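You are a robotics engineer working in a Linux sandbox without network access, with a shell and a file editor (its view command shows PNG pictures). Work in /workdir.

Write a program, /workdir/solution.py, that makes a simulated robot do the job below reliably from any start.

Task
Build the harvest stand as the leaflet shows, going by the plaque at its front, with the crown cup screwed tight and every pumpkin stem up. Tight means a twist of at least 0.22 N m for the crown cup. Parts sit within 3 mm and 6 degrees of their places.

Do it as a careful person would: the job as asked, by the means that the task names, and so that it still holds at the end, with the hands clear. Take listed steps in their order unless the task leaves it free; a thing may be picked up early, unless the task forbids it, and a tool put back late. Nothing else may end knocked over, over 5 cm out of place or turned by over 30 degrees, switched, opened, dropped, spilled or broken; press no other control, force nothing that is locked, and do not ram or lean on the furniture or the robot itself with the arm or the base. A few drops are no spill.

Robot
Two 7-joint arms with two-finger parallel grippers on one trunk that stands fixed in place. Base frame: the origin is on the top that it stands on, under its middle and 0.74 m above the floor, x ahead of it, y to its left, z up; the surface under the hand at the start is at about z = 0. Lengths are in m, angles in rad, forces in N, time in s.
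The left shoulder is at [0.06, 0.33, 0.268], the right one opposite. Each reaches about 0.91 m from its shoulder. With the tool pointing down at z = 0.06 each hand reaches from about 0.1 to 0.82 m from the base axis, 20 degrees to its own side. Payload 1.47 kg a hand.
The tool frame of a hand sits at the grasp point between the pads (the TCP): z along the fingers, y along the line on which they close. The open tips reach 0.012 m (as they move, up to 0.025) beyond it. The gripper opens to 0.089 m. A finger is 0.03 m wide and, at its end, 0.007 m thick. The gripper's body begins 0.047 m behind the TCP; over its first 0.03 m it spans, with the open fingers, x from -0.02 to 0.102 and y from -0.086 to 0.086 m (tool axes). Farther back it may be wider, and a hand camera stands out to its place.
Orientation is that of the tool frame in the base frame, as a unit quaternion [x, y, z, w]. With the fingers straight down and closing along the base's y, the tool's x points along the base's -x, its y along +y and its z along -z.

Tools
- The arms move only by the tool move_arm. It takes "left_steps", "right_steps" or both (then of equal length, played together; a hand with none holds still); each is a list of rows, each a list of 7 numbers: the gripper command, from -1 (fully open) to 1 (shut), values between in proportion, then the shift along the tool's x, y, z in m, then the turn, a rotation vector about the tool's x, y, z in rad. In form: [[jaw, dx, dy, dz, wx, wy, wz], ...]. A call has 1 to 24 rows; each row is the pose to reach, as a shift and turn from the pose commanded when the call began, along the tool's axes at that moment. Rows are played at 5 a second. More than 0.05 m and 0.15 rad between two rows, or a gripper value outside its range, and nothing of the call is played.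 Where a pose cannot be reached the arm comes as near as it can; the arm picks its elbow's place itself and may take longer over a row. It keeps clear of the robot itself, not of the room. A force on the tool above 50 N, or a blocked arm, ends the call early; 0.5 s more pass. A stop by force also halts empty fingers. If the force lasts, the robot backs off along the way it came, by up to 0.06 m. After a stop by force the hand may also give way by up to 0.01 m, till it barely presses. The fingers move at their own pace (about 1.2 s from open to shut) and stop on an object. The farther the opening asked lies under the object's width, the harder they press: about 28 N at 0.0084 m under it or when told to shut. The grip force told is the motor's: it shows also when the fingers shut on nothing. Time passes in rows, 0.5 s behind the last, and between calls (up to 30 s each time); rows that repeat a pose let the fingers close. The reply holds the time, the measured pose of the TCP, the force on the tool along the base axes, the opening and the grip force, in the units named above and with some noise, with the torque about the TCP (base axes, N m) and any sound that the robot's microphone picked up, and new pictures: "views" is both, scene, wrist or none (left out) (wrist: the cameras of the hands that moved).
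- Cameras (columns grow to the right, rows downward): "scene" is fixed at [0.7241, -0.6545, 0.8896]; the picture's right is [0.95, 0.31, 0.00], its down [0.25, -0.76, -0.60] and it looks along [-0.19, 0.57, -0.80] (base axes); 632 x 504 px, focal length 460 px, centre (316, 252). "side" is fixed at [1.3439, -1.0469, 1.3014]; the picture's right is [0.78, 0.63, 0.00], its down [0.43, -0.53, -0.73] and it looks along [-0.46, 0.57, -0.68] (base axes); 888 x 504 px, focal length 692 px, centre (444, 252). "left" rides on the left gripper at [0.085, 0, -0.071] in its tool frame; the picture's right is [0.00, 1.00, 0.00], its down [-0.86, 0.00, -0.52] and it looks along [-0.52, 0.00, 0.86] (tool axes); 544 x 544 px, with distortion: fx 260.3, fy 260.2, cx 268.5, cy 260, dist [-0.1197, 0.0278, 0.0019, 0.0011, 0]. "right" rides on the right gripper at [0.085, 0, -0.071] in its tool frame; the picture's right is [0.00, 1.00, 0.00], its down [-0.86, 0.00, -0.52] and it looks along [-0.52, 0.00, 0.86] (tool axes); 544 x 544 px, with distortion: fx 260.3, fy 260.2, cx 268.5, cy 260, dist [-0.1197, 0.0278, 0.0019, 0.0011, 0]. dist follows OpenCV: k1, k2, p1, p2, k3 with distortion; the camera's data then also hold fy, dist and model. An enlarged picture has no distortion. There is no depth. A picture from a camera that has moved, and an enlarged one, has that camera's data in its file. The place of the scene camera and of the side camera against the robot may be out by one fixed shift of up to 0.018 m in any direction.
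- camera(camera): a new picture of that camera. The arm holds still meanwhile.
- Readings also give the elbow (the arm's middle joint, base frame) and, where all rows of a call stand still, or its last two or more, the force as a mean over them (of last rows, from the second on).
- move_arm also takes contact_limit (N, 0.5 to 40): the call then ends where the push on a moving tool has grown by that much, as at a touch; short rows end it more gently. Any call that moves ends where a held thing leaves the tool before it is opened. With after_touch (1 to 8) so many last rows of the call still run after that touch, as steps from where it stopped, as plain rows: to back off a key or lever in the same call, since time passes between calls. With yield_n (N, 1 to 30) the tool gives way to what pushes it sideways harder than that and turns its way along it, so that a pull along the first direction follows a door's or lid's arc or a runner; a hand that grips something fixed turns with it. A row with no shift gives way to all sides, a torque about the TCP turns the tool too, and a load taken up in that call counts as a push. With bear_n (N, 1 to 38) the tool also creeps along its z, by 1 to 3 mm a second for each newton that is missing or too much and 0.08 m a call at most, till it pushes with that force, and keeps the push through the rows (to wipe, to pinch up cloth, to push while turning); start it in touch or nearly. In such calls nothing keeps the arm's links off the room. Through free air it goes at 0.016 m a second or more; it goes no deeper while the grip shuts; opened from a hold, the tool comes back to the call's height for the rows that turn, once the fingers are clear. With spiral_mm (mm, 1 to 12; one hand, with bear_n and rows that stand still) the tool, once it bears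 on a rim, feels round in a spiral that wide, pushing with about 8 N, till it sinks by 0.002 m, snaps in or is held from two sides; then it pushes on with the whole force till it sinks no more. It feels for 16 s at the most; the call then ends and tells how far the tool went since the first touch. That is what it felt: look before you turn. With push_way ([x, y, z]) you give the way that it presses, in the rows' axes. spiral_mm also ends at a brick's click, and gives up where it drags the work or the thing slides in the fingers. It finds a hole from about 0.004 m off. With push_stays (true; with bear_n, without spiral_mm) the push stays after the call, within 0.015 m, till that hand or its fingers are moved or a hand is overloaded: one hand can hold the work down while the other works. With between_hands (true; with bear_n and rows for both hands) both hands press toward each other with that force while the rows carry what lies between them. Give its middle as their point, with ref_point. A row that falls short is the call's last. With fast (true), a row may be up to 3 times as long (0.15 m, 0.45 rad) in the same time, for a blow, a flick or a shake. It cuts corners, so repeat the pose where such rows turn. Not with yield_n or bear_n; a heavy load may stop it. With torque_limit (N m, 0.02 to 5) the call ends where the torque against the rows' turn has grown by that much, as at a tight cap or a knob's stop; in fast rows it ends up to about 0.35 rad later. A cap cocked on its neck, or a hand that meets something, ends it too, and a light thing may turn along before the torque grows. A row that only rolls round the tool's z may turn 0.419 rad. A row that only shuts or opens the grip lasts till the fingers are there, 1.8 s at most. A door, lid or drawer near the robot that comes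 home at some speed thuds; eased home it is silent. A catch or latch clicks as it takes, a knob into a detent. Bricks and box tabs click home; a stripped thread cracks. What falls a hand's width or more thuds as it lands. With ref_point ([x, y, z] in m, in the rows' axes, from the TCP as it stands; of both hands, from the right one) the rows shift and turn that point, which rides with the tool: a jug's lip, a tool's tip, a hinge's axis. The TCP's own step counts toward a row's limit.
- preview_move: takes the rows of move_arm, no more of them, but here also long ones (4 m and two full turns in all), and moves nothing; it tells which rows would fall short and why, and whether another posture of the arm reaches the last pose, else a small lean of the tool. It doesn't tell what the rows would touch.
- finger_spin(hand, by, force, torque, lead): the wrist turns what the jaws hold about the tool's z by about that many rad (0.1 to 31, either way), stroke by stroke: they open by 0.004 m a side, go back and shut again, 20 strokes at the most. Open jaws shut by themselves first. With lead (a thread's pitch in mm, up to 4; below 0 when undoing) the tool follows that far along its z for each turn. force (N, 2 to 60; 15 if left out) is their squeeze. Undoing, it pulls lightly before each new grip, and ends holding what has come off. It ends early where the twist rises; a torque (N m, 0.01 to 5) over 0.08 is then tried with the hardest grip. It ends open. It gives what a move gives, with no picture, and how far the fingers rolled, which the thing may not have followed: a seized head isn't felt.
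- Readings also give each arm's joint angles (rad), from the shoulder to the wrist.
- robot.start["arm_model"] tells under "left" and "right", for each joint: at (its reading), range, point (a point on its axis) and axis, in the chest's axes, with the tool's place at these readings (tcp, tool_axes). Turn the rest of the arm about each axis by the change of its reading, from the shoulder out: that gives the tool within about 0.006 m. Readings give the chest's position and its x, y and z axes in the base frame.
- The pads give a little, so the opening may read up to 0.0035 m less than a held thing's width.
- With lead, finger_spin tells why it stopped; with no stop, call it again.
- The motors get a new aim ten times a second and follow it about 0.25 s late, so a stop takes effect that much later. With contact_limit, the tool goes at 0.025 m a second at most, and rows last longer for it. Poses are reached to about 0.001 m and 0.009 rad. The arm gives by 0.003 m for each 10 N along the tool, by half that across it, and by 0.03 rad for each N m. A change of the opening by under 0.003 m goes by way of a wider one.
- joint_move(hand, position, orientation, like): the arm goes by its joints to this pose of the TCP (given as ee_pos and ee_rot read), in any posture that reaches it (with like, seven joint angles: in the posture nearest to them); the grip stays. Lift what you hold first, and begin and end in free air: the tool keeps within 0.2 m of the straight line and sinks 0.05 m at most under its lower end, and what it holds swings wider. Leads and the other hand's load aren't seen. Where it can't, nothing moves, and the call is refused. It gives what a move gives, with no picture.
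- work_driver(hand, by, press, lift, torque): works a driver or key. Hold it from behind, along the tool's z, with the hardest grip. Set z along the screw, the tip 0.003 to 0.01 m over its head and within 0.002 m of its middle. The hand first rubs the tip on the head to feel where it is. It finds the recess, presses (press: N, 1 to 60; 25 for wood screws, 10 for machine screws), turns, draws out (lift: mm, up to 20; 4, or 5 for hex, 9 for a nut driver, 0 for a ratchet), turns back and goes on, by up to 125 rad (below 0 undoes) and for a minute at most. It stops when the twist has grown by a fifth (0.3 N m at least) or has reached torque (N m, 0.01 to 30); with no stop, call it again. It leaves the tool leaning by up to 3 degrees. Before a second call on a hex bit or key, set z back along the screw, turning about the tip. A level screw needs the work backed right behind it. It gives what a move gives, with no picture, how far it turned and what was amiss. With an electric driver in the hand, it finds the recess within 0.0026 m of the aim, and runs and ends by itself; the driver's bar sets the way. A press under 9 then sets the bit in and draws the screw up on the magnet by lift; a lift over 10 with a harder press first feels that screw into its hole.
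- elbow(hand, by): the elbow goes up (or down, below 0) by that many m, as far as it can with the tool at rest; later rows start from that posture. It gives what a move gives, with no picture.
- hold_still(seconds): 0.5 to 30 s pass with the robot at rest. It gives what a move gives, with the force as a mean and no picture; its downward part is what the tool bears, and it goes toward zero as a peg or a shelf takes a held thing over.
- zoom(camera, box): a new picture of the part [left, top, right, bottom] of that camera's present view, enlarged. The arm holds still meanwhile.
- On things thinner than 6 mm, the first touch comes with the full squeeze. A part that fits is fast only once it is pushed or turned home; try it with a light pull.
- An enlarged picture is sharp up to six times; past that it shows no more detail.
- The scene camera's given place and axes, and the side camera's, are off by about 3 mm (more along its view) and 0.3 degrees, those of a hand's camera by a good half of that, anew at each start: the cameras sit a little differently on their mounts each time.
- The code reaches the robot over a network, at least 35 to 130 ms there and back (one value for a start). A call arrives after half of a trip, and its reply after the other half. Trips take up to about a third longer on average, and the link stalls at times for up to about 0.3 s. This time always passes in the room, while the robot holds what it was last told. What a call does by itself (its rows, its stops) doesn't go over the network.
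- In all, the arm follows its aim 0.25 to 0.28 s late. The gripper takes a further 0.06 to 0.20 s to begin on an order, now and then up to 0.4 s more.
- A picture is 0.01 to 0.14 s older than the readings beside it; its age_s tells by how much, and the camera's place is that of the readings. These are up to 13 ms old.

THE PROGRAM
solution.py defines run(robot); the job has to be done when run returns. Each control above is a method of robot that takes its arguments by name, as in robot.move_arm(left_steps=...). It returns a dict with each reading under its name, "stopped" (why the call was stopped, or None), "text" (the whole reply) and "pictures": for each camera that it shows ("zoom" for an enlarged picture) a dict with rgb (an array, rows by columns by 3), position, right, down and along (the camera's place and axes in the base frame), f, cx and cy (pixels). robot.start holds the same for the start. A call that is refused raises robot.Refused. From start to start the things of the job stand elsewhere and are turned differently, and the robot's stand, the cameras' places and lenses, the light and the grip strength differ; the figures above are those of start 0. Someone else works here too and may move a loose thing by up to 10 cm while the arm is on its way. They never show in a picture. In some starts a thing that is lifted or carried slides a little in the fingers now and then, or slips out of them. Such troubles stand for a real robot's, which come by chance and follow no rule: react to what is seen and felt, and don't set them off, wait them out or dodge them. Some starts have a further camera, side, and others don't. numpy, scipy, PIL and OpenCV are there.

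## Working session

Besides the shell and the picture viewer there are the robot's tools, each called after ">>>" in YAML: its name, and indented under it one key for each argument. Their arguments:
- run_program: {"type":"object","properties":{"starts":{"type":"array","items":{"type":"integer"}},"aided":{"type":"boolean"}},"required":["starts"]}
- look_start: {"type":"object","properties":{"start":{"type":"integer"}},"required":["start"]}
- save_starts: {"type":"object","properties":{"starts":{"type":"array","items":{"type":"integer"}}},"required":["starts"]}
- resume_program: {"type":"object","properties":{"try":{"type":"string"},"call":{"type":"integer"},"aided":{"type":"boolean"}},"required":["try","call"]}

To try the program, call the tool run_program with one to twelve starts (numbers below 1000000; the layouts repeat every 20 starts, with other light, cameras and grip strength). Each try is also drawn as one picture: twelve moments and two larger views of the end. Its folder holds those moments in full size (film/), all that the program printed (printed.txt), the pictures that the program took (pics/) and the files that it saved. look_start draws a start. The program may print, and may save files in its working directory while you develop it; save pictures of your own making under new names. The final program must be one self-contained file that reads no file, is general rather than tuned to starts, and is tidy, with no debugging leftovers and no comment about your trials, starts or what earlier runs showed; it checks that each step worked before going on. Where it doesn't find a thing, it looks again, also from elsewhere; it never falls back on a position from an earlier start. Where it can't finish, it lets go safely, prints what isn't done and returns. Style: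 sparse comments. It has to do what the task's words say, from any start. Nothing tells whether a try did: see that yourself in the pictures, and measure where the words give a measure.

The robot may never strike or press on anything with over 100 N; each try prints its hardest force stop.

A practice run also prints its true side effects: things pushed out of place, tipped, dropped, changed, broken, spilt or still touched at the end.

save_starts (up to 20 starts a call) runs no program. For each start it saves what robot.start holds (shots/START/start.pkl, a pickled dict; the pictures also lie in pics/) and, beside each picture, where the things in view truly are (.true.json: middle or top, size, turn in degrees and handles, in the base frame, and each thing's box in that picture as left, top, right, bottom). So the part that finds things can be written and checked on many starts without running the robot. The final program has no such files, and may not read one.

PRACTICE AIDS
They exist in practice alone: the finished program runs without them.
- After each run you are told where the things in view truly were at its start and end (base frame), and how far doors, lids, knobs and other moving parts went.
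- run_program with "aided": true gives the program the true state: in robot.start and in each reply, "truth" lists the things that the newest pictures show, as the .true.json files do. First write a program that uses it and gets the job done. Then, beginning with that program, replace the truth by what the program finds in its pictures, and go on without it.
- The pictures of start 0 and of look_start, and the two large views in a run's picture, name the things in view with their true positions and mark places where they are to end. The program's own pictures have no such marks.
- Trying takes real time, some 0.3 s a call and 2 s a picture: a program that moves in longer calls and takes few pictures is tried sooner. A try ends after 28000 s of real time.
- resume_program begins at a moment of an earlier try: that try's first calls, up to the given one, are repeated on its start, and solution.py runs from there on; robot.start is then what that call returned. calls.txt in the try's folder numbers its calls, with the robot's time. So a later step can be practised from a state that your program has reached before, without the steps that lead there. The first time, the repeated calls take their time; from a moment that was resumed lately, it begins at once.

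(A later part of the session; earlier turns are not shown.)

```bash
cd /workdir && cat src/3_view.py
```

```text
# ---------------------------------------------------------------- pictures

PLATE_CAST = (0.11, 0.09)


class View:
    """One picture with its camera. For a hand camera, arm supplies the corrections that are known."""

    def __init__(self, picture, arm=None):
        self.rgb = picture["rgb"].astype(np.float32)
        self.focal = np.array([picture["f"], picture.get("fy", picture["f"])])
        self.centre = np.array([picture["cx"], picture["cy"]])
        self.dist = picture.get("dist")
        axes = np.array([picture["right"], picture["down"], picture["along"]]).T
        self.nominal = pose(picture["position"], Rotation.from_matrix(axes).as_rotvec())
        self.mount, self.cast, self.tool, self.gap = np.eye(4), PLATE_CAST, None, 0.0
        self.hiders = []
        if arm:
            self.nominal[:3, 3] -= arm.camera_shift
            self.mount, self.cast, self.gap = arm.mount, arm.cast, arm.gap
            self.tool = self.nominal @ inverse(arm.camera)

    @property
    def frame(self):
        return self.nominal @ self.mount

    @property
    def eye(self):
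        return self.frame[:3, 3]

    def project(self, points, frame=None):
        p = apply(inverse(self.frame if frame is None else frame), points)
        depth = np.maximum(p[..., 2], 1e-3)
        x, y = np.clip(p[..., 0] / depth, -4, 4), np.clip(p[..., 1] / depth, -4, 4)
        if self.dist is not None:
            k1, k2, p1, p2, k3 = self.dist
            r = x * x + y * y
            gain = 1 + r * (k1 + r * (k2 + r * k3))
            x, y = (x * gain + 2 * p1 * x * y + p2 * (r + 2 * x * x),
                    y * gain + p1 * (r + 2 * y * y) + 2 * p2 * x * y)
        return np.stack([x, y], -1) * self.focal + self.centre

    def scale(self, point):
        """Pixels per metre near a point."""
        return self.focal[0] / max(apply(inverse(self.frame), point)[2], 0.03)

    def sample(self, pixels, image=None):
        image = self.rgb if image is None else image
        flat = pixels.reshape(-1, 2).astype(np.float32)
        rows = np.pad(flat, ((0, -len(flat) % 1024 + 1024), (0, 0))).reshape(-1, 1024, 2)
        values = cv2.remap(image, rows, None, cv2.INTER_LINEAR, borderMode=cv2.BORDER_REPLICATE)
        values = values.reshape((-1,) + image.shape[2:])[:len(flat)]
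        return values.reshape(pixels.shape[:-1] + image.shape[2:])

    @cached_property
    def colours(self):
        """How much each pixel is of each colour, judged against the cast of the base plate."""
        logs = np.log(cv2.GaussianBlur(self.rgb, (0, 0), 0.8) + 8)
        red = logs[..., 0] - logs[..., 1] - float(self.cast[0])
        warm = logs[..., 1] - logs[..., 2] - float(self.cast[1])
        size = int(0.035 * self.scale(self.eye * [1, 1, 0] + 0.04 * UP)) | 1
        light = logs[..., 1] - cv2.blur(logs[..., 1], (4 * size, 4 * size))
        dip = cv2.morphologyEx(logs[..., 1], cv2.MORPH_CLOSE, np.ones((size, size))) - logs[..., 1]
        grey = ramp(warm + red, 0.26, 0.12) * ramp(red, -0.2, -0.12)
        yellow = ramp(warm, 0.33, 0.5) * ramp(red, -0.1, -0.02) * ramp(red, 0.38, 0.28)
        return {"grey": grey, "pale": grey * ramp(light, -0.1, 0.2), "stem": ramp(warm, 0.12, 0.28),
                "yellow": yellow, "wax": yellow * ramp(light, -0.1, 0.25),
                "green": ramp(warm, 0.25, 0.4) * ramp(red, -0.02, -0.1),
                "orange": ramp(warm, 0.35, 0.5) * ramp(red, 0.25, 0.35),
                "wood": ramp(warm, 0.08, 0.18) * ramp(warm, 0.52, 0.42) * ramp(light, -0.5, -0.2),
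                "hole": ramp(dip, 0.25, 0.7) * ramp(warm, 0.55, 0.42) * ramp(light, -0.2, -0.6)}

    def shows(self, points, hiders=()):
        """Which points lie in the picture and behind neither the hand nor one of the hiders (upright cylinders)."""
        points = np.asarray(points)
        pixels = self.project(points)
        seen = np.all((pixels > 3) & (pixels < np.array(self.rgb.shape[1::-1]) - 4), -1)
        if self.tool is not None:
            to_tool = inverse(self.tool)
            eye = apply(to_tool, self.eye)
            rays = apply(to_tool, points) - eye + 1e-9
            for low, high in gripper_boxes(self.gap):
                a, b = (low - eye) / rays, (high - eye) / rays
                enter, leave = np.minimum(a, b).max(-1), np.maximum(a, b).min(-1)
                seen &= (enter > leave) | (enter > 1) | (leave < 0)
        rays = self.eye - points + 1e-9
        for x, y, radius, low, high in [*self.hiders, *hiders]:
            aside = [x, y] - points[..., :2]
            first = np.maximum((low - points[..., 2]) / rays[..., 2], 0)
            last = (high - points[..., 2]) / rays[..., 2]
            nearest = np.clip(np.sum(aside * rays[..., :2], -1) / norm(rays[..., :2]) ** 2, first, last)
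            seen &= (last < first) | (norm(aside - nearest[..., None] * rays[..., :2]) > radius)
        return seen


def finger_reach(gap):
    return np.sqrt(0.055 ** 2 - (min(gap, 0.089) / 2 - 0.009) ** 2) - 0.0295


def gripper_boxes(gap):
    """Fingers, knuckles and body as boxes (low and high corner) in the tool frame."""
    half, tip = gap / 2, finger_reach(gap)
    finger = [([-0.016, half, tip - 0.05], [0.016, half + 0.008, tip]),
              ([-0.010, half, tip - 0.05], [0.010, half + 0.014, tip - 0.011]),
              ([-0.015, half, -0.047], [0.015, half + 0.022, tip - 0.04]),
              ([-0.008, half, -0.075], [0.008, 0.060 + 0.6 * half, tip - 0.056])]
    boxes = [np.sort(np.array(box) * [1, side, 1], 0) for box in finger for side in (1, -1)]
    return boxes + [np.array([[-0.023, -0.052, -0.07], [0.023, 0.052, -0.047]])]


def ramp(x, zero, one):
    return np.clip((x - zero) / (one - zero), 0, 1)


def yellowness(rgb):
    return (rgb[..., 1] - rgb[..., 2]) / (rgb[..., 1] + 10)


def ground_grid(centre, reach, step, z):
    offsets = np.arange(-round(reach / step), round(reach / step) + 1) * step
    x, y = np.meshgrid(centre[0] + offsets, centre[1] + offsets)
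    return np.stack([x, y, np.full_like(x, z)], -1)


def find_rings(view, kind, centre, reach, z):
    """Best upright pose for a plate with brass rings near centre, and how clearly they show."""
    step = 0.002 if reach > 0.2 else 0.001
    margin = round(kind.radius / step)
    grid = ground_grid(centre, reach + margin * step, step, z + kind.floor + RING_HEIGHT / 2)
    flat = np.clip(yellowness(view.sample(view.project(grid))), -0.1, 0.6)
    seen = view.shows(grid)
    size = len(grid) - 2 * margin

    def shifted(image, offset):
        move = np.float32([[1, 0, -offset[0] / step], [0, 1, -offset[1] / step]])
        return cv2.warpAffine(image, move, image.shape[::-1], borderMode=cv2.BORDER_REPLICATE)

    ridges = {radius: 0 for _, _, radius in kind.rings}
    for way in circle(1, 0, 24):
        ridge = flat - np.maximum(shifted(flat, 0.006 * way), shifted(flat, -0.006 * way))
        ridge = np.clip(ridge, -0.15, 0.15) * seen
        for radius in ridges:
            ridges[radius] += shifted(ridge, radius * way) / (24 * 0.15 * len(kind.rings))
    best = (-1.0, None)
    for yaw in np.arange(0, PI / 2 if kind.is_square else 2 * PI / 3, 0.02):
        total = 0
        for bearing, distance, radius in kind.rings:
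            col, row = margin + np.round(distance / step * heading(yaw + bearing)[:2]).astype(int)
            total = total + ridges[radius][row:row + size, col:col + size]
        row, col = np.unravel_index(total.argmax(), total.shape)
        if total[row, col] > best[0]:
            best = (float(total[row, col]), upright(*grid[row + margin, col + margin, :2], z, yaw))
    return best


def resample(loop, spacing):
    """Evenly spaced points and tangents along a closed polygon."""
    sides = np.roll(loop, -1, 0) - loop
    ends = np.cumsum(norm(sides))
    at = np.arange(spacing / 2, ends[-1], spacing)
    k = np.searchsorted(ends, at)
    tangents = unit(sides[k])
    return loop[k] + sides[k] - (ends[k] - at)[:, None] * tangents, tangents


def outline(view, kind, T, spacing=0.0015):
    """Visible edges of a part: points in its own frame, outward picture normals, and which are brass rings."""
    eye = apply(inverse(T), view.eye)
    curves, hulls = [], []
    for solid in kind.solids:
        pixels = view.project(apply(T, solid)).astype(np.float32)
        order = cv2.convexHull(pixels, returnPoints=False)[:, 0]
        hulls.append(pixels[order])
        curves.append(resample(solid[order], spacing))
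    for k, (points, tangents) in enumerate(curves):
        pixels = view.project(apply(T, points))
        keep = np.ones(len(points), bool)
        for hull in hulls[:k] + hulls[k + 1:]:
            keep &= np.array([cv2.pointPolygonTest(hull, tuple(p), False) < 0 for p in pixels], bool)
        curves[k] = (points[keep], tangents[keep])
    curves += [resample(rim, spacing) for rim in kind.rims if eye[2] > rim[0, 2]]
    if kind.is_square and eye[2] > kind.height:
        points, tangents = resample(square(BORE, 0), spacing / 2)
        through = np.abs(points + (eye - points) * kind.rims[0][0, 2] / eye[2])[:, :2].max(1) < BORE
        curves.append((points[through], tangents[through]))
    plain = sum(len(points) for points, _ in curves)
    for bearing, distance, radius in kind.rings:
        for side in (1, -1):
            ways = circle(1, 0)
            points = distance * heading(bearing) + (radius + side * RING_WALL / 2) * ways
            wall_hidden = side * np.sum((eye - points) * ways, 1) < 0
            points[:, 2] = kind.floor + RING_HEIGHT * wall_hidden
            curves.append((points, side * np.cross(ways, UP)))
    points, tangents = (np.vstack(c) for c in zip(*curves))
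    along = unit(view.project(apply(T, points + 1e-4 * tangents)) - view.project(apply(T, points)))
    x, y, z = apply(T, 0.065 * UP)
    leaves = [(x, y, 0.017, z - 0.015, z + 0.015)] * (kind is PLUG)
    seen = view.shows(apply(T, points), leaves)
    return points[seen], (along[:, ::-1] * [1, -1])[seen], (np.arange(len(points)) >= plain)[seen]


OPPONENT = np.array([[0.35, 0.45, 0.2], [1.5, -1.5, 0], [0, 1.5, -1.5]], np.float32).T


def nearest_edges(view, pixels, normals, brass, reach):
    """Distance along each normal to the likeliest edge, and a weight for it."""
    steps = np.arange(-np.ceil(reach) - 2, np.ceil(reach) + 2.1, 0.5)
    colours = view.sample(pixels[:, None] + steps[:, None] * normals[:, None])
    slope = gaussian_filter1d(colours @ OPPONENT, 2, axis=1, order=1)
    strength = norm(slope) / (colours.mean((1, 2))[:, None] + 30)
    strength[brass] = -gaussian_filter1d(yellowness(colours[brass]), 2, axis=1, order=1)
    before, peak, after = strength[:, :-2], strength[:, 1:-1], strength[:, 2:]
    merit = np.sqrt(np.maximum(peak, 0)) * np.exp(-0.5 * (steps[1:-1] / reach) ** 2)
    merit *= (peak > before) & (peak >= after)
    k = np.arange(len(pixels)), merit.argmax(1)
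    nudge = 0.25 * (after[k] - before[k]) / np.maximum(2 * peak[k] - before[k] - after[k], 1e-9)
    weight = np.clip((peak[k] - 0.004) / 0.012, 0, 1) * (merit[k] > 0)
    return steps[1:-1][k[1]] + np.clip(nudge, -0.25, 0.25), weight


def fit(views, kind, T, freedoms, reaches=(0.003, 0.002, 0.001, 0.001), mount_spread=None):
    """Pulls a part's outline onto the pictures' edges.

    freedoms are rows of shift and turn in the part's frame, each as long as its likely error.
    With mount_spread the camera's seat is fitted as well. Gives the pose and the share of the outline that matches.
    """
    freedoms = np.array(freedoms, float)
    n = len(freedoms)
    x = np.zeros(n if mount_spread is None else n + 6)

    def part_at(x):
        twist = x[:n] @ freedoms
        return T @ pose(twist[:3], twist[3:])

    def mount_at(x, view):
        return view.mount if mount_spread is None else pose(*(x[n:] * mount_spread).reshape(2, 3))

    def pixels_at(x, view, points):
        return view.project(apply(part_at(x), points), view.nominal @ mount_at(x, view))

    match = 0.0
    for reach in reaches:
        rows = []
        for view in views:
            points, normals, brass = outline(view, kind, part_at(x))
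            if len(points) < 10:
                return T, 0.0
            pixels = pixels_at(x, view, points)
            window = max(reach * view.scale(apply(part_at(x), points.mean(0))), 2.0)
            offset, weight = nearest_edges(view, pixels, normals, brass, window)
            slopes = [np.sum((pixels_at(x + d, view, points) - pixels) * normals, 1) / 0.01
                      for d in 0.01 * np.eye(len(x))]
            rows.append((np.array(slopes).T * 3 / window, offset * 3 / window, weight))
        J, offset, weight = (np.concatenate(r) for r in zip(*rows))
        step = np.zeros(len(x))
        for _ in range(8):
            w = 0.3 * weight / (1 + (offset - J @ step) ** 2)
            step = np.linalg.solve((J.T * w) @ J + np.eye(len(x)), (J.T * w) @ offset - x)
        x = x + step
        match = float(np.mean(weight * (np.abs(offset - J @ step) < 1.5)))
        for view in views:
            view.mount = mount_at(x, view)
    return part_at(x), match


def sweep(view, kind, poses, shifts, grain=0.0005):
    """Of all the poses at all the shifts, the one whose outline lies best on the picture's edges, and how well."""
    width = max(grain * view.scale(poses[0][:3, 3]), 1.0)
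    soft = cv2.GaussianBlur(view.rgb, (0, 0), 0.7 * width) @ OPPONENT

    def contrast(pixels, way):
        a, b = view.sample(pixels + width * way, soft), view.sample(pixels - width * way, soft)
        return norm(a - b) / (a[..., 0] + b[..., 0] + 60)

    best = (poses[0], 0.0)
    for T in poses:
        points, normals, _ = outline(view, kind, T, 0.002)
        if len(points) > 10:
            pixels = view.project(apply(T, points) + shifts[:, None])
            across = np.maximum(contrast(pixels, normals) - contrast(pixels, normals[:, ::-1] * [1, -1]), 0)
            scores = np.mean(across / (across + 0.02), 1)
            if scores.max() > best[1]:
                best = (pose(shifts[scores.argmax()]) @ T, float(scores.max()))
    return best


def on_table(kind):
    freedoms = np.diag([0.01, 0.01, 0, 0, 0, 0.2])
    return freedoms[[0, 1, 5] if kind.is_square or kind.rings else [0, 1]]


def colour_score(views, kind, feet):
    """How well the colours fit an upright part at each of these places."""
    total, count = 0.0, 0.0
    for view in views:
        middle = feet + kind.height / 2 * UP
        seen = view.shows(middle[..., None, :] + circle(kind.radius, 0, 4)).all(-1)
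        score = 1.0
        for colour, points in kind.marks:
            score = score * view.sample(view.project(feet[..., None, :] + points), view.colours[colour]).mean(-1)
        if not kind.is_square:
            around = circle(kind.radius + 0.006, 0, 12)
            beyond = (middle - view.eye) @ around.T > 0
            points = feet[..., None, :] + around + beyond[..., None] * kind.height * UP
            score = score * (1 - 0.8 * view.sample(view.project(points), view.colours[kind.marks[0][0]]).mean(-1))
        total, count = total + seen * score, count + seen
    return total / np.maximum(count, 1)


def find_upright(views, kind, centre, reach, z=MAT_TOP, most=5):
    """Upright parts of a kind near centre, as (score, pose), the best first."""
    if kind.rings:
        score, T = max((find_rings(view, kind, centre, reach, z) for view in views), key=lambda found: found[0])
        return [(score, fit(views, kind, T, on_table(kind))[0])] if score > 0.25 else []
    step = 0.003 if reach > 0.05 else 0.0015
    grid = ground_grid(centre, reach, step, z)
    scores = cv2.GaussianBlur(colour_score(views, kind, grid), (0, 0), 0.003 / step)
    found = []
    for _ in range(most):
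        peak = np.unravel_index(scores.argmax(), scores.shape)
        if scores[peak] < 0.15:
            break
        foot = grid[peak]
        scores[norm(grid - foot) < 0.03] = 0
        showing = [view for view in views if view.shows(foot + kind.height / 2 * UP)]
        yaws = np.arange(4) * PI / 8 if kind.is_square else [0.0]
        fits = [fit(showing, kind, upright(*foot, yaw), on_table(kind), (0.004, 0.003, 0.002, 0.002)) for yaw in yaws]
        T, match = max(fits, key=lambda result: result[1])
        found.append((float(np.sqrt(colour_score(showing, kind, T[:3, 3]) * match)), T))
    return sorted(found, key=lambda result: -result[0])


def stereo_points(first, second):
    """Points above the table, from two pictures whose cameras stand side by side along x."""
    step = 0.0025
    grid = ground_grid(first.eye, 1.0, step, 0.0)
    flats = [view.sample(view.project(grid), np.sqrt(255 * view.rgb[..., 1])).astype(np.uint8)
             for view in (first, second)]
    matcher = cv2.StereoSGBM_create(-16, 96, 7, 400, 1600, disp12MaxDiff=1, uniquenessRatio=25,
                                    speckleWindowSize=600, speckleRange=1)
    shift = matcher.compute(*flats) / 16 * step
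    detail = cv2.blur(np.abs(cv2.Sobel(flats[0], cv2.CV_32F, 1, 0)), (7, 7))
    sure = (shift > 0) & (detail > 12)
    grid, shift = grid[sure], shift[sure, None]
    points = grid + shift / (shift + norm(second.eye - first.eye)) * (first.eye - grid)
    return points[first.shows(points) & second.shows(points)]
```

```bash
cd /workdir && cat src/4_arm.py src/5_plan.py
```

```text
# ---------------------------------------------------------------- the arms

OPEN = 0.089
HIGH = 0.34
PAD = 0.012
CAMERA_SEAT = (0.085, 0.0, -0.071)
UPPER_ARM, FOREARM = 0.2977, 0.351


class Trouble(Exception):
    """A step that did not work."""


class Arm:
    def __init__(self, robot, readings, name):
        self.robot, self.readings, self.name = robot, readings, name
        self.side = 1 if name == "left" else -1
        self.model = {key: np.array(value) for key, value in robot.start["arm_model"][name].items()}
        self.chest = pose(robot.start["chest position"])
        self.shoulder = apply(self.chest, self.model["point"][0])
        self.opening = OPEN
        self.mount, self.cast = np.eye(4), PLATE_CAST
        given = View(robot.start["pictures"][name]).nominal
        self.camera = pose(CAMERA_SEAT, turn_of(inverse(self.tool) @ given))
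        self.camera_shift = given[:3, 3] - apply(self.tool, CAMERA_SEAT)
        self.lens = View(robot.start["pictures"][name], self)

    def read(self, what):
        return np.array(self.readings[f"{self.name}_{what}"])

    @property
    def tool(self):
        return pose(self.read("ee_pos"), Rotation.from_quat(self.read("ee_rot")).as_rotvec())

    @property
    def gap(self):
        return float(self.read("finger_gap"))

    def call(self, control, **arguments):
        reply = getattr(self.robot, control)(**arguments)
        self.readings.update(reply)
        return reply

    def look(self, points=None):
        """A picture of the hand camera, enlarged on the given points if there are any."""
        size = np.array(self.lens.rgb.shape[1::-1])
        pixels = np.array([0 * size, size]) if points is None else self.view_from(self.tool).project(points)
        pixels = np.clip(pixels, 0, size)
        half = max(np.ptp(pixels, axis=0).max() / 2, size.max() / 12)
        if half < 0.45 * size.min():
            middle = np.clip((pixels.min(0) + pixels.max(0)) / 2, half, size - half)
            box = np.r_[middle - half, middle + half].tolist()
            view = View(self.call("zoom", camera=self.name, box=box)["pictures"]["zoom"], self)
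        else:
            view = View(self.call("camera", camera=self.name)["pictures"][self.name], self)
        self.readings[f"{self.name}_ee_pos"] = view.tool[:3, 3]
        self.readings[f"{self.name}_ee_rot"] = Rotation.from_rotvec(turn_of(view.tool)).as_quat()
        return view

    def view_from(self, T):
        """The camera as it would stand with the tool at T."""
        view = copy(self.lens)
        view.tool, view.nominal, view.mount, view.gap = T, T @ self.camera, self.mount, self.gap
        return view

    def rows(self, poses):
        jaw = float(np.clip(1 - 2 * self.opening / OPEN, -1, 1))
        steps = [inverse(self.tool) @ T for T in poses]
        return {f"{self.name}_steps": [[jaw] + T[:3, 3].tolist() + turn_of(T).tolist() for T in steps]}

    def play(self, poses, **options):
        """Moves through the poses; gives the reason if that was cut short."""
        while poses:
            rows, last = [], self.tool
            while poses and len(rows) < 24:
                step = inverse(last) @ poses[0]
                n = int(max(norm(step[:3, 3]) / 0.048, norm(turn_of(step)) / 0.14)) + 1
                last = between(last, poses[0], n)[0]
                if norm(turn_of(inverse(self.tool) @ last)) > 1.8:
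                    break
                rows.append(last)
                poses = poses[1:] if n == 1 else poses
            stopped = self.call("move_arm", **self.rows(rows), **options)["stopped"]
            if stopped:
                return stopped
        return None

    def bearing(self, position):
        return np.arctan2(position[1] - self.shoulder[1], position[0] - self.shoulder[0])

    def wrist(self, T):
        """The wrist's centre and its roll for a tool pose, with the elbow up."""
        axis = T[:3, 2]
        flange = T[:3, 3] - 0.247 * axis
        ahead = heading(self.bearing(flange)) - 0.4 * UP
        ahead = unit(ahead - (ahead @ axis) * axis)
        return flange - 0.076 * ahead, np.arctan2(ahead @ T[:3, 1], ahead @ T[:3, 0])

    def strain(self, T):
        """Zero for an easy pose, above one where the arm is overstretched, overturned or leans far back."""
        centre, roll = self.wrist(T)
        span = centre - self.shoulder
        bend = (UPPER_ARM ** 2 + span @ span - FOREARM ** 2) / (2 * UPPER_ARM * norm(span))
        lean = np.arctan2(span[2], norm(span[:2])) + np.arccos(np.clip(bend, -1, 1)) + 0.177 - PI / 2
        return max(0, (norm(span) - 0.59) / 0.048, (0.22 - norm(span[:2])) / 0.05,
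                   (abs(roll) - 2.4) / 0.45, (lean - 0.38) / 0.18)

    def crossing(self, A, B):
        """Level poses from under A to under B that keep off the shoulder and roll the wrist the way that it can."""
        def span(T):
            return (self.wrist(T)[0] - self.shoulder) * [1, 1, 0]

        (yaw0, tilt0), (yaw1, tilt1) = hand_angles(A), hand_angles(B)
        a, b = A[:3, 3] * [1, 1, 0], B[:3, 3] * [1, 1, 0]
        turn = self.wrist(B)[1] - self.wrist(A)[1] + self.bearing(b) - self.bearing(a)
        turn += wrap(yaw1 - yaw0 - turn)
        n = int(max(norm(b - a) / 0.035, np.hypot(turn, tilt1 - tilt0) / 0.125)) + 1
        nearest = min(norm(span(A)), norm(span(B)), 0.28)
        poses = [hand_pose(a + s * (b - a), yaw0 + s * turn, tilt0 + s * (tilt1 - tilt0)) for s in np.arange(n + 1) / n]
        return [pose(unit(span(T)) * max(nearest - norm(span(T)), 0)) @ T for T in poses]

    def move(self, *poses, **options):
        """Moves through the poses and eases into the last."""
        last = poses[-1]
        back = ([self.tool, *poses][-2] - last)[:3, 3]
        easing = [pose(unit(back) * rest) @ last for rest in (0.012, 0.003) if norm(back) > 1.5 * rest]
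        stopped = self.play([*poses[:-1], *easing, last, last], **options)
        if stopped:
            raise Trouble(f"the {self.name} arm was stopped: {stopped}")
        if norm((self.tool - last)[:3, 3]) > 0.01:
            raise Trouble(f"the {self.name} arm fell short")

    def settle(self, T, point):
        """Corrects the pose until a point of the tool frame stands right over its place."""
        for _ in range(6):
            if np.abs(apply(self.tool, point) - apply(T, point))[:2].max() < 0.0004:
                break
            self.move(T)

    def set_opening(self, opening):
        self.opening = min(opening, OPEN)
        self.play([self.tool] * 2)

    def tool_at(self, joints):
        T = self.chest
        for point, axis, turn in zip(self.model["point"], self.model["axis"], joints - self.model["at"]):
            T = T @ pose(point, turn * axis) @ pose(-point)
        return T @ pose(self.model["tcp"], Rotation.from_matrix(self.model["tool_axes"].T).as_rotvec())

    def raise_elbow(self):
        """Untwists the upper arm in small steps, so that the elbow stands over the line from shoulder to wrist."""
        def miss(joints, T, twist):
            error = inverse(T) @ self.tool_at(joints)
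            return np.r_[error[:3, 3], 0.2 * turn_of(error), joints[2] - twist]

        for _ in range(5):
            joints = self.read("joint angles")
            if abs(joints[2]) < 0.35:
                break
            like = least_squares(miss, joints, args=(self.tool, joints[2] - np.clip(joints[2], -0.6, 0.6))).x
            try:
                self.call("joint_move", hand=self.name, position=self.read("ee_pos").tolist(),
                          orientation=self.read("ee_rot").tolist(), like=like.tolist())
            except self.robot.Refused:
                break


# ---------------------------------------------------------------- keeping clear

@dataclass(eq=False)
class Part:
    kind: Kind
    pose: np.ndarray
    support: "Part" = None

    @property
    def foot(self):
        return self.pose[:3, 3]

    def cylinders(self):
        """Upright cylinders (x, y, radius, bottom, top) that hold the part."""
        x, y, z = self.foot
        body = [(x, y, self.kind.radius, z, z + self.kind.height)]
        if self.kind is BASE:
            return body + [(x, y, 0.010, z, z + POST_TOP), (x, y, 0.004, z, z + STUD_TOP)]
        return body + [(x, y, 0.018, z, z + 0.024)] * (self.kind is DECK)


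def bounds(kind, T, margin=0.0):
    return apply(T, lathe((kind.radius + margin, -margin / 2), (kind.radius + margin, kind.height + margin / 2)))


def hand_points(gap):
    """Points over the hand, its camera and the wrist, in the tool frame."""
    boxes = gripper_boxes(gap) + [([-0.030, -0.052, -0.11], [0.030, 0.052, -0.09]),
                                  ([-0.056, -0.020, -0.11], [-0.030, 0.020, -0.08]),
                                  ([0.074, -0.013, -0.09], [0.108, 0.013, -0.062]),
                                  ([0.045, -0.006, -0.10], [0.060, 0.006, -0.09])]
    clouds = [lathe((0.041, -0.13), (0.045, -0.17), (0.05, -0.21), (0.05, -0.28))[::3]]
    for low, high in boxes:
        axes = [np.linspace(a, b, int((b - a) / 0.025) + 2) for a, b in zip(low, high)]
        clouds.append(np.stack(np.meshgrid(*axes), -1).reshape(-1, 3))
    return np.vstack(clouds)


def clearance(points, cylinders):
    c = np.array(cylinders)
    aside = norm(points[:, None, :2] - c[:, :2]) - c[:, 2]
    return np.maximum(aside, points[:, 2:] - c[:, 4]).min()


def ceiling(points, cylinders, margin):
    c = np.array(cylinders)
    return ((norm(points[:, None, :2] - c[:, :2]) < c[:, 2] + margin) * c[:, 4]).max(1)


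class Clutter:
    """A height map of what stands about and is not of the kit, such as the leaflet."""
    STEP, CORNER, SIZE = 0.01, np.array([-0.4, -1.0]), 200

    def __init__(self, points, parts):
        points = points[(points[:, 2] > 0.03) & (points[:, 2] < 0.3)]
        for part in parts:
            points = points[norm((points - part.foot)[:, :2]) > part.kind.radius + 0.03]
        heights, counts = np.zeros((2, self.SIZE, self.SIZE))
        np.maximum.at(heights, self.cells(points), points[:, 2])
        np.add.at(counts, self.cells(points), 1)
        flanks = -2.5 * np.maximum(norm(ground_grid([0, 0], 0.12, self.STEP, 0.0)) - 0.025, 0)
        self.heights = grey_dilation(heights * (counts > 5), structure=flanks)

    def cells(self, points):
        return tuple(np.clip(np.round((points[:, :2] - self.CORNER) / self.STEP).astype(int), 0, self.SIZE - 1).T)

    def at(self, points):
        return self.heights[self.cells(points)]


def grip_pose(kind, foot, yaw, tilt):
    return hand_pose(foot + (kind.pinch + 0.01 * abs(tilt)) * UP, yaw, tilt) @ pose([0, 0, -PAD])
```

```bash
cd /workdir && cat src/6_job.py
```

```text
# ---------------------------------------------------------------- the job

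MOUNT_SPREAD = np.array([0.003, 0.003, 0.004, 0.004, 0.004, 0.004])
NARROWING = (0.006, 0.004, 0.003, 0.002, 0.001, 0.0006, 0.0004)


def dbg(*a):  #DBG
    print(len(globals().get("LOG", [])) - 1, *[np.round(x, 2).tolist() if isinstance(x, (np.ndarray, float)) else x for x in a])  #DBG
class Builder:
    def __init__(self, robot):
        self.robot = robot
        readings = dict(robot.start)
        self.arms = [Arm(robot, readings, name) for name in ("left", "right")]
        self.parts = []
        self.base = None
        self.clutter = None
        self.held = None
        self.in_hand = None

    # ---- moving

    def obstacles(self, without=None):
        robot = [(-0.03, 0.0, 0.07, 0.0, 0.2)] + [(*arm.shoulder[:2], 0.065, 0.0, 0.34) for arm in self.arms]
        return robot + [c for part in self.parts if part not in (without, self.held) for c in part.cylinders()]

    def make_room(self, arm, T):
        other = next(a for a in self.arms if a is not arm)
        crowded = min(norm((P[:3, 3] - other.shoulder)[:2]) for P in (T, arm.tool)) < 0.4
        swing = min(PI / 2, 1.7 + other.side * yaw_of(self.base.pose)) if crowded else 0.55
        if other.side * other.bearing(other.tool[:3, 3]) < swing - 0.05 or other.tool[2, 3] < 0.3:
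            bearing = other.side * swing
            self.glide(other, hand_pose(other.shoulder * [1, 1, 0] + 0.39 * heading(bearing) + HIGH * UP, bearing))

    def glide(self, arm, T):
        """Goes up, across and down to T, over whatever stands in the way."""
        way = arm.crossing(arm.tool, T)
        heights = np.linspace(arm.tool[2, 3], T[2, 3], len(way))
        if self.clutter is None:
            heights = np.maximum(heights, HIGH)
        else:
            body = hand_points(max(arm.gap, arm.opening))
            if self.held:
                body = np.vstack([body, bounds(self.held.kind, self.in_hand)[::3], self.in_hand[:3, 3]])
            for k, P in enumerate(way):
                points = apply(P, body)
                tops = np.maximum(ceiling(points, self.obstacles()[3:], 0.02), self.clutter.at(points))
                heights[k] = max(heights[k], min((np.maximum(tops, 0.06) + 0.025 - points[:, 2]).max(), HIGH))
            heights = maximum_filter1d(heights, 3)
            heights = np.minimum(np.maximum.accumulate(heights), np.maximum.accumulate(heights[::-1])[::-1])
        way = [raised(P, height) for P, height in zip(way, heights)]
        arm.move(*way[:1], *way[:-1], *[way[-1]] * 2 * int(heights[-1] > T[2, 3] + 0.002), T)

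    def travel(self, arm, T):
        self.make_room(arm, T)
        self.glide(arm, T)
        if not self.held:
            arm.raise_elbow()

    @staticmethod
    def viewpoint(arm, target, yaw, height, standoff):
        """An easy pose with the camera about standoff from the target in the direction yaw."""
        def place(turn, extra, tilt):
            eye = [target[0], target[1], height] + (standoff + extra) * heading(yaw + turn)
            return hand_pose(eye, yaw + turn, tilt) @ pose(-arm.camera[:3, 3])

        def cost(option):
            turn, extra, tilt = option
            return 3 * arm.strain(place(*option)) + abs(turn) + 5 * abs(extra) + tilt

        return place(*min(product(np.arange(-12, 13) * 0.25, (-0.04, 0, 0.05, 0.1, 0.15), (0, 0.2, 0.4)), key=cost))

    # ---- looking

    def calibrate(self, arm):
        """Measures the hand camera's seat and colour cast, and the base, from three sides of the post."""
        bearing = arm.bearing(self.base.foot)
        self.travel(arm, hand_pose(self.base.foot + HIGH * UP, bearing - arm.side * 2.0))
        score, guess = find_rings(arm.look(), BASE, self.base.foot, 0.14, 0.0)
        views = []
        for turn in (2.0, 0.0, -2.0):
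            T = hand_pose(guess[:3, 3] + 0.255 * UP, bearing - arm.side * turn)
            arm.move(*[raised(P, arm.tool[2, 3]) for P in arm.crossing(arm.tool, T)], T)
            views.append(arm.look(apply(guess, lathe((0.03, 0.16), (0.03, 0.215)))))
            views.append(arm.look(bounds(BASE, guess)))
        results = []
        for third in range(3):
            for view in views:
                view.mount = np.eye(4)
            T, match = fit(views, BASE, guess @ upright(0, 0, 0, third * 2 * PI / 3), on_table(BASE), NARROWING, MOUNT_SPREAD)
            results.append((match, T, views[0].mount))
        match, self.base.pose, arm.mount = max(results, key=lambda result: result[0])
        plate = apply(self.base.pose, circle(0.04, BASE_TOP))
        arm.cast = -np.diff(np.log(np.median([view.sample(view.project(plate)) for view in views[1::2]], (0, 1)) + 8))
        dbg("calib", arm.name, score, np.array([r[0] for r in results]), self.base.foot * 1000, np.degrees(yaw_of(self.base.pose)), arm.mount[:3, 3] * 1000, turn_of(arm.mount) * 1000)  #DBG

    def register(self, views, centre, reach):
        """Adds the parts that the pictures show and that are still missing."""
        missing = {kind: n - sum(p.kind is kind for p in self.parts) for kind, n in KIT.items()}
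        found = [(score + (kind is DECK), kind, T) for kind in KIT if missing[kind]
                 for score, T in find_upright(views, kind, centre, reach) if score > 0.55]
        for score, kind, T in sorted(found, key=lambda f: -f[0]):
            free = all(norm((T[:3, 3] - p.foot)[:2]) > 0.8 * (kind.radius + p.kind.radius) for p in self.parts)
            if missing[kind] and free:
                missing[kind] -= 1
                self.parts.append(Part(kind, T))

    @staticmethod
    def scan(arm):
        first = arm.look()
        arm.move(pose([-0.035, 0, 0]) @ arm.tool)
        return stereo_points(arm.look(), first)

    def survey(self):
        views = [arm.lens for arm in self.arms] + [View(self.robot.start["pictures"]["scene"])]
        score, T = max((find_rings(view, BASE, [0.45, 0.0], 0.45, 0.0) for view in views), key=lambda f: f[0])
        self.base = Part(BASE, T)
        self.parts.append(self.base)
        points = []
        for arm in self.arms:
            arm.move(raised(arm.tool, max(HIGH - arm.tool[2, 3], 0)))
            arm.raise_elbow()
        for arm in self.arms:
            self.calibrate(arm)
            front = yaw_of(self.base.pose)
            self.travel(arm, self.viewpoint(arm, self.base.foot, front + arm.side * 0.6, 0.42, 0.1))
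            points.append(self.scan(arm))
            target = self.base.foot + 0.31 * heading(front + arm.side * PI / 2)
            views = []
            for turn in (-1.0, 0.3):
                self.travel(arm, self.viewpoint(arm, target, front + arm.side * turn, 0.45, 0.1))
                views.append(arm.look(target + circle(0.22, 0.05)))
                points.append(self.scan(arm))
            self.register(views, target, 0.27)
        self.clutter = Clutter(np.vstack(points), self.parts)
        dbg("missing", [k.name for k, n in KIT.items() if n > sum(p.kind is k for p in self.parts)])  #DBG

    def look_at(self, arm, part, margin=0.01, also=()):
        view = arm.look(np.vstack([bounds(part.kind, part.pose, margin), *also]))
        self.hide_others(view, part)
        return view

    def hide_others(self, view, part):
        view.hiders = []
        for other in self.parts:
            if other is self.held:
                other.pose = view.tool @ self.in_hand
            if other is not part:
                view.hiders += [(x, y, r + 0.001, low + 0.002, high) for x, y, r, low, high in other.cylinders()
                                if high > part.foot[2] + 0.008]

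    def shift(self, part, T):
        """Notes a new pose for a part and for all that it carries."""
        change = T @ inverse(part.pose)
        part.pose = T
        for other in self.parts:
            if other.support is part:
                self.shift(other, change @ other.pose)

    def measure_held(self, arm):
        kind = self.held.kind
        view = arm.look(bounds(kind, arm.tool @ self.in_hand, 0.012))
        freedoms = [[0.004, 0, 0, 0, 0, 0], [0, 0.001, 0, 0, 0, 0], [0, 0, 0.004, 0, 0, 0]]
        if kind not in (WHITE, ORANGE):
            freedoms.append([-0.1 * kind.pinch, 0, 0, 0, 0.1, 0])
        T, match = fit([view], kind, view.tool @ self.in_hand, freedoms, (0.004, 0.003, 0.002, 0.001, 0.001))
        change = inverse(view.tool @ self.in_hand) @ T
        dbg("   held", change[:3, 3] * 1000, np.degrees(turn_of(change)[1]), match, arm.gap * 1000)  #DBG
        self.in_hand = inverse(view.tool) @ T

    # ---- choosing a grip

    def awkwardness(self, arm, T, body, cylinders, rise):
        points = apply(T, body)
        tight = max(0.0, 0.02 - clearance(points, cylinders)) / 0.008
        buried = np.clip((self.clutter.at(points) - points[:, 2]).max() / 0.01, 0, 10)
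        strain = max(arm.strain(T), arm.strain(raised(T, rise)))
        return tight ** 2 + buried + 2 * strain + 20 * (strain > 1)

    def best_yaw(self, arm, part, T, tilt, spare, rise, liked):
        """The cost and the hand's yaw for holding the part where it stands at T."""
        kind, foot = part.kind, T[:3, 3]
        body = hand_points(kind.width + spare)
        cylinders = [c for c in self.obstacles(part) if c[4] > foot[2] + 0.012
                     and (norm(c[:2] - foot[:2]) > 0.01 or c[2] < 0.012)]
        yaws = yaw_of(T) + np.arange(0, 2 * PI, PI / 2 if kind.is_square else PI / 18)
        return min((self.awkwardness(arm, grip_pose(kind, foot, yaw, tilt), body, cylinders, rise)
                    + 0.1 * abs(wrap(yaw - liked)), yaw) for yaw in yaws)

    def plan(self, part, target, entry):
        options = []
        for arm, tilt in product(self.arms, part.kind.tilts):
            place_cost, place_yaw = self.best_yaw(arm, part, target, tilt, 0.012, entry + 0.05, arm.bearing(target[:3, 3]))
            pick_cost, pick_yaw = self.best_yaw(arm, part, part.pose, tilt, 0.022, 0.12, arm.bearing(part.foot))
            cost = place_cost + pick_cost + 2 * abs(tilt) + norm((part.foot - arm.shoulder)[:2])
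            options.append((cost, arm, tilt, pick_yaw, place_yaw))
        return min(options, key=lambda option: option[0])

    # ---- handling

    def pick(self, arm, part, yaw, tilt):
        kind = part.kind
        turn = yaw - yaw_of(part.pose)
        arm.opening = kind.width + 0.022
        hover = kind.height - kind.pinch + 0.028 + 0.012 * (kind is DECK)
        self.travel(arm, raised(grip_pose(kind, part.foot, yaw, tilt), hover + 0.06))
        far = self.look_at(arm, part, 0.03)
        found = find_upright([far], kind, part.foot, 0.015, part.foot[2], 1)
        if not found or found[0][0] < 0.45:
            raise Trouble(f"the {kind.name} is not where it was {found}")
        T = found[0][1]
        part.pose = upright(*T[:3, 3], yaw_of(part.pose) + wrap(yaw_of(T) - yaw_of(part.pose), PI / 2))
        arm.move(raised(grip_pose(kind, part.foot, yaw, tilt), hover))
        near = self.look_at(arm, part)
        part.pose, match = fit([far, near], kind, part.pose, on_table(kind))
        dbg("  pick", part.foot * 1000, found[0][0], match, "free z", fit([far, near], kind, part.pose, np.eye(6)[:3] * .01)[0][2, 3] * 1000)  #DBG
        if kind.is_square:
            yaw = yaw_of(part.pose) + turn
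        grip = grip_pose(kind, part.foot, yaw, tilt)
        arm.move(raised(grip, hover), grip, contact_limit=5)
        arm.set_opening(kind.width - 0.014)
        dbg("   gap", arm.gap * 1000, float(arm.read("finger_force")), (inverse(grip) @ arm.tool)[:3, 3] * 1000, arm.read("ft_force"))  #DBG
        self.held, self.in_hand = part, inverse(arm.tool) @ upright(*part.foot, yaw)
        self.in_hand = pose(self.in_hand[:3, 3] * [1, 0, 1]) @ pose([0, 0, 0], turn_of(inverse(grip) @ upright(0, 0, 0, yaw)))
        arm.move(raised(arm.tool, 0.004), raised(arm.tool, 0.02))
        self.measure_held(arm)

    def place(self, arm, support, seat, yaw, entry):
        part, kind = self.held, self.held.kind
        turn = upright(0, 0, 0, yaw - yaw_of(support.pose))

        def aim(height):
            return raised(support.pose @ pose(seat) @ turn @ inverse(self.in_hand), height)

        self.travel(arm, aim(entry + 0.05))
        if kind in (SHORT, CROWN):
            view = arm.look(apply(support.pose, lathe((0.03, 0.16), (0.03, 0.215))))
            self.hide_others(view, support)
        else:
            view = self.look_at(arm, support)
        T, match = fit([view], support.kind, support.pose, on_table(support.kind) * [0.3, 0.3, 0, 0, 0, 0.05])
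        dbg("   support", (T - support.pose)[:2, 3] * 1000, np.degrees(yaw_of(inverse(support.pose) @ T)), match, len(outline(view, support.kind, T)[0]))  #DBG
        if match > 0.5 and len(outline(view, support.kind, T)[0]) > 25:
            self.shift(support, T)
        self.measure_held(arm)
        on_post = kind.is_square
        if on_post:
            arm.move(aim(entry + 0.02))
        arm.move(aim(entry + 0.003), contact_limit=4)
        self.measure_held(arm)
        arm.settle(aim(entry + 0.002), self.in_hand[:3, 3])
        end = -0.001
        if support.kind in (POT, CROWN):
            lowest = apply(aim(0), hand_points(arm.gap))[:, 2].min()
            end = max(end, support.foot[2] + support.kind.height + 0.001 - lowest)
        heights = np.r_[entry - 0.002, np.arange(entry - 0.02, end + 0.008, -0.02), [end + 0.004] * (entry > 0.01), end + 0.002, end, end]
        stopped = arm.play([aim(h) for h in sorted(heights, reverse=True)], contact_limit=4)
        left = (arm.tool - aim(0))[:3, 3]
        dbg("   down", stopped, left * 1000, arm.read("ft_force"))  #DBG
        if kind is CROWN:
            for _ in range(3):
                r = arm.call("finger_spin", hand=arm.name, by=31, lead=1.25, torque=0.3)
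                dbg(r["stopped"], r["text"][:400], (arm.tool - aim(0))[:3, 3] * 1000, {k: v for k, v in r.items() if k not in self.robot.start})
                if r["stopped"]:
                    break
        elif left[2] > end + 0.004:
            raise Trouble("not seated")
        arm.set_opening(kind.width + 0.012)
        self.held, part.support, part.pose = None, support, support.pose @ pose(seat)
        arm.move(raised(arm.tool, 0.02), raised(arm.tool, kind.height - kind.pinch + 0.06 + 0.06 * (kind is DECK)))
        view = self.look_at(arm, part, 0.02)
        T, match = fit([view], kind, part.pose, on_table(kind))
        dbg("   check", (T - part.pose)[:2, 3] * 1000, np.degrees(yaw_of(inverse(part.pose) @ T)), match, "free", (fit([view], kind, T, np.eye(6)[:3] * .01)[0] - part.pose)[:3, 3] * 1000)  #DBG
        if match > 0.4:
            part.pose = T

    def install(self, kind, support, seat, entry):
        """Sets one part of a kind at seat (in the support's frame); it meets the support entry above that."""
        part = min((p for p in self.parts if p.kind is kind and p.support is None),
                   key=lambda p: norm(p.foot - self.base.foot))
        cost, arm, tilt, pick_yaw, place_yaw = self.plan(part, support.pose @ pose(seat), entry)
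        dbg(kind.name, arm.name, cost, "tilt", tilt, np.degrees(wrap(np.array([pick_yaw, place_yaw]))))  #DBG
        self.pick(arm, part, pick_yaw, tilt)
        self.place(arm, support, seat, place_yaw, entry)
        return part

    def build(self):
        def rings(kind):
            return [distance * heading(bearing) + kind.floor * UP for bearing, distance, _ in kind.rings]

        def on_post(kind, z):
            return self.install(kind, self.base, z * UP, (STUD_TOP if kind is CROWN else POST_TOP) - z)

        def into(kind, support):
            return self.install(kind, support, support.kind.floor * UP, support.kind.height - support.kind.floor)

        self.survey()
        if not globals().get("SKIP_LOWER"):
            pots = [self.install(POT, self.base, seat, RING_HEIGHT) for seat in rings(BASE)[1::2]]
            for pot in pots:
                into(PLUG, pot)
            for seat in rings(BASE)[::2]:
                self.install(WHITE, self.base, seat, RING_HEIGHT)
        on_post(LONG, BASE_TOP)
        deck = on_post(DECK, BASE_TOP + LONG.height)
        cups = [self.install(CUP, deck, seat, RING_HEIGHT) for seat in rings(DECK)[1::2]]
        for cup in cups:
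            into(CANDLE, cup)
        for seat in rings(DECK)[::2]:
            self.install(ORANGE, deck, seat, RING_HEIGHT)
        on_post(SHORT, 0.143)
        into(ORANGE, on_post(CROWN, 0.193))


def run(robot):
    Builder(robot).build()
```

```bash
cd /workdir && cat dev/mk.sh dev/hook.py dev/ed.py dev/load.py dev/fake.py; cat dev/job2.py
```

```text
cd /workdir
if [ "$1" = final ]; then cat src/*.py | grep -v '#DBG' > solution.py; else cat src/*.py $@ dev/hook.py > solution.py; fi
python3 -c "import solution"


_run=run
def run(robot):
    import pickle,time,traceback
    log=[]
    def strip(r):
        r=dict(r);r['pictures']={c:{k:v for k,v in p.items() if k!='rgb'} for c,p in r.get('pictures',{}).items()};return r
    st=dict(robot.start)
    if 'left' not in st.get('pictures',{}) or 'right' not in st['pictures']:
        st.update(robot.hold_still(seconds=0.5));st['pictures']={c:robot.camera(camera=c)['pictures'][c] for c in('left','right','scene')}
    class W:
        start=st;Refused=robot.Refused
        def __getattr__(s,n):
            def f(**k):
                try:r=getattr(robot,n)(**k)
                except robot.Refused as e:
                    log.append((n,k,str(e)));raise
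                log.append((n,k,strip(r)));return r
            return f
    log.append(('start',{},strip(robot.start)))
    globals()['LOG']=log
    t=time.time();c=time.process_time()
    init=Builder.__init__
    def keep(s,r):
        init(s,r);globals()['B']=s
    Builder.__init__=keep
    try:_run(W())
    except Exception: traceback.print_exc(file=__import__('sys').stdout)
    finally:
        pickle.dump(dict(arms={a.name:(a.mount,a.cast) for a in B.arms},parts=[(p.kind.name,p.pose) for p in B.parts],clutter=B.clutter and B.clutter.heights),open('state.pkl','wb'))
        pickle.dump(log,open('log.pkl','wb'));print('real %.0f cpu %.0f'%(time.time()-t,time.process_time()-c))
def sub(f,*pairs):
    f='/workdir/'+f;s=open(f).read()
    for a,b in zip(pairs[::2],pairs[1::2]):
        assert s.count(a)==1,(s.count(a),a)
        s=s.replace(a,b)
    open(f,'w').write(s)
def between(f,a,b,new):
    f='/workdir/'+f;s=open(f).read();assert s.count(a)==1,(s.count(a),a)
    i=s.index(a);j=s.index(b,i+1) if b else len(s)
    open(f,'w').write(s[:i]+new+s[j:])
import glob,pickle,json,sys,os,time
sys.path.insert(0,'/workdir/dev')
from mont import mont
for _f in sorted(glob.glob('/workdir/src/[0-9]*.py')): exec(compile(open(_f).read(),_f,'exec'))
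def start(i): return pickle.load(open(f'/workdir/shots/{i}/start.pkl','rb'))
def truth(i):
    d={}
    for f in glob.glob(f'/workdir/shots/{i%20}/pics/*.true.json'):
        for t in json.load(open(f))['things']: d[(t['name'],tuple(t['centre']))]=t
    return list(d.values())
def runlog(d): return pickle.load(open(d+'/log.pkl','rb'))
def draw(im,view,kind,T,col=(0,0,255),k=1,r=4):
    p,n,b=outline(view,kind,T)
    for u in view.project(apply(T,p)): cv2.circle(im,tuple(np.round(((u+.5)*k-.5)*8).astype(int)),r,col,-1,cv2.LINE_AA,3)
    return im
def replies(d):
    L=runlog(d);files=sorted(glob.glob(d+'/pics/*.png'),key=lambda f:int(os.path.basename(f).split('_')[0]))
    nums=sorted({int(os.path.basename(f).split('_')[0]) for f in files});k=0
    for n,a,r in L:
        if isinstance(r,dict) and r['pictures']:
            for c,p in r['pictures'].items(): p['file']=f'{d}/pics/{nums[k]:03d}_{c}.png' if k<len(nums) else None
            k+=1
    return L
def fill(r):
    r=dict(r);r['pictures']={c:dict(p,rgb=np.ascontiguousarray(cv2.imread(p['file'])[:,:,::-1])) for c,p in r['pictures'].items()};return r
class Run:
    def __init__(s,d):
        d=glob.glob(f'/workdir/runs/{d}')[0];s.L=replies(d);s.state=pickle.load(open(d+'/state.pkl','rb'));st=fill(s.L[0][2]);s.rd=dict(st)
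        s.arms={h:Arm(type('R',(),{'start':st}),s.rd,h) for h in('left','right')}
        for h,a in s.arms.items():a.mount,a.cast=s.state['arms'][h]
    def view(s,i):
        for n,a,r in s.L[:i]:
            if isinstance(r,dict):s.rd.update(r)
        n,a,r=s.L[i];return View(list(fill(r)['pictures'].values())[0],s.arms.get(a['camera']))
    def pics(s,a,b): return [i for i in range(a,min(b+1,len(s.L))) if s.L[i][0] in('zoom','camera')]
    def show(s,idx,cols=4,size=400): mont([u8(s.view(i)) for i in idx],cols,'/workdir/dev/z.jpg',size,idx)
NAMES={'thumb pot':POT,'thyme plug':PLUG,'baby pumpkin':WHITE,'long spacer':LONG,'short spacer':SHORT,'round deck':DECK,'candle cup':CUP,'beeswax candle':CANDLE,'stand base':BASE}
def parts(i):
    o=[(NAMES[t['name']],upright(*t['centre'][:2],t['foot_top_z'][0],np.radians(t['yaw']-90))) for t in truth(i)]
    D=[T for k,T in o if k is DECK][0]
    for k,x,y in((CANDLE,.505,.35),(ORANGE,.6,.135),(ORANGE,.6,.209),(ORANGE,.6,.282),(CROWN,.593,.363)): o.append((k,D@upright(x-.407,y-.225,0)))
    return o
def sview(s,c): return Arm(type('R',(),{'start':s}),s,c).lens if c in('left','right') else View(s['pictures'][c])
def unkeep(d):
    v=View.__new__(View);v.__dict__.update(d);v.rgb=v.rgb.astype(np.float32);return v
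KINDS={k.name:k for k in [BASE,*KIT]}
def u8(v): return np.ascontiguousarray(v.rgb.astype(np.uint8))
np.set_printoptions(precision=2,suppress=True,linewidth=200)
# replays a logged try offline
from load import *
class Diverged(BaseException): pass
class Replay:
    class Refused(Exception): pass
    def __init__(s,d,stop=None):
        s.L=replies(d);s.start=fill(s.L[0][2]);s.i=1;s.stop=stop or len(s.L)
        import load;load.LOG=s.log=[0]
    def __getattr__(s,n):
        def f(**k):
            if s.i>=s.stop or s.L[s.i][0]!=n: raise Diverged(s.i,n)
            r=s.L[s.i][2];s.i+=1;s.log.append(0)
            if isinstance(r,str): raise s.Refused(r)
            return fill(r)
        return f

def run(robot):
    b=Builder(robot);arm=b.arms[0];arm.opening=arm.gap-0.014
    T0=arm.tool
    for k in range(3):
        t=arm.readings['time_s']
        r=arm.call('move_arm',**arm.rows([arm.tool]*3),bear_n=8,spiral_mm=3,push_way=(-arm.tool[2,:3]).tolist())
        print(r['stopped'],r['text'].split('time_s')[0],r['text'].split('chest axes')[1][50:],(arm.tool-T0)[:3,3]*1000,arm.read('ft_force'),r['time_s']-t,[k for k in r if k not in robot.start])
        if arm.tool[2,3]<0.16:break
    arm.call('camera',camera='left')
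```

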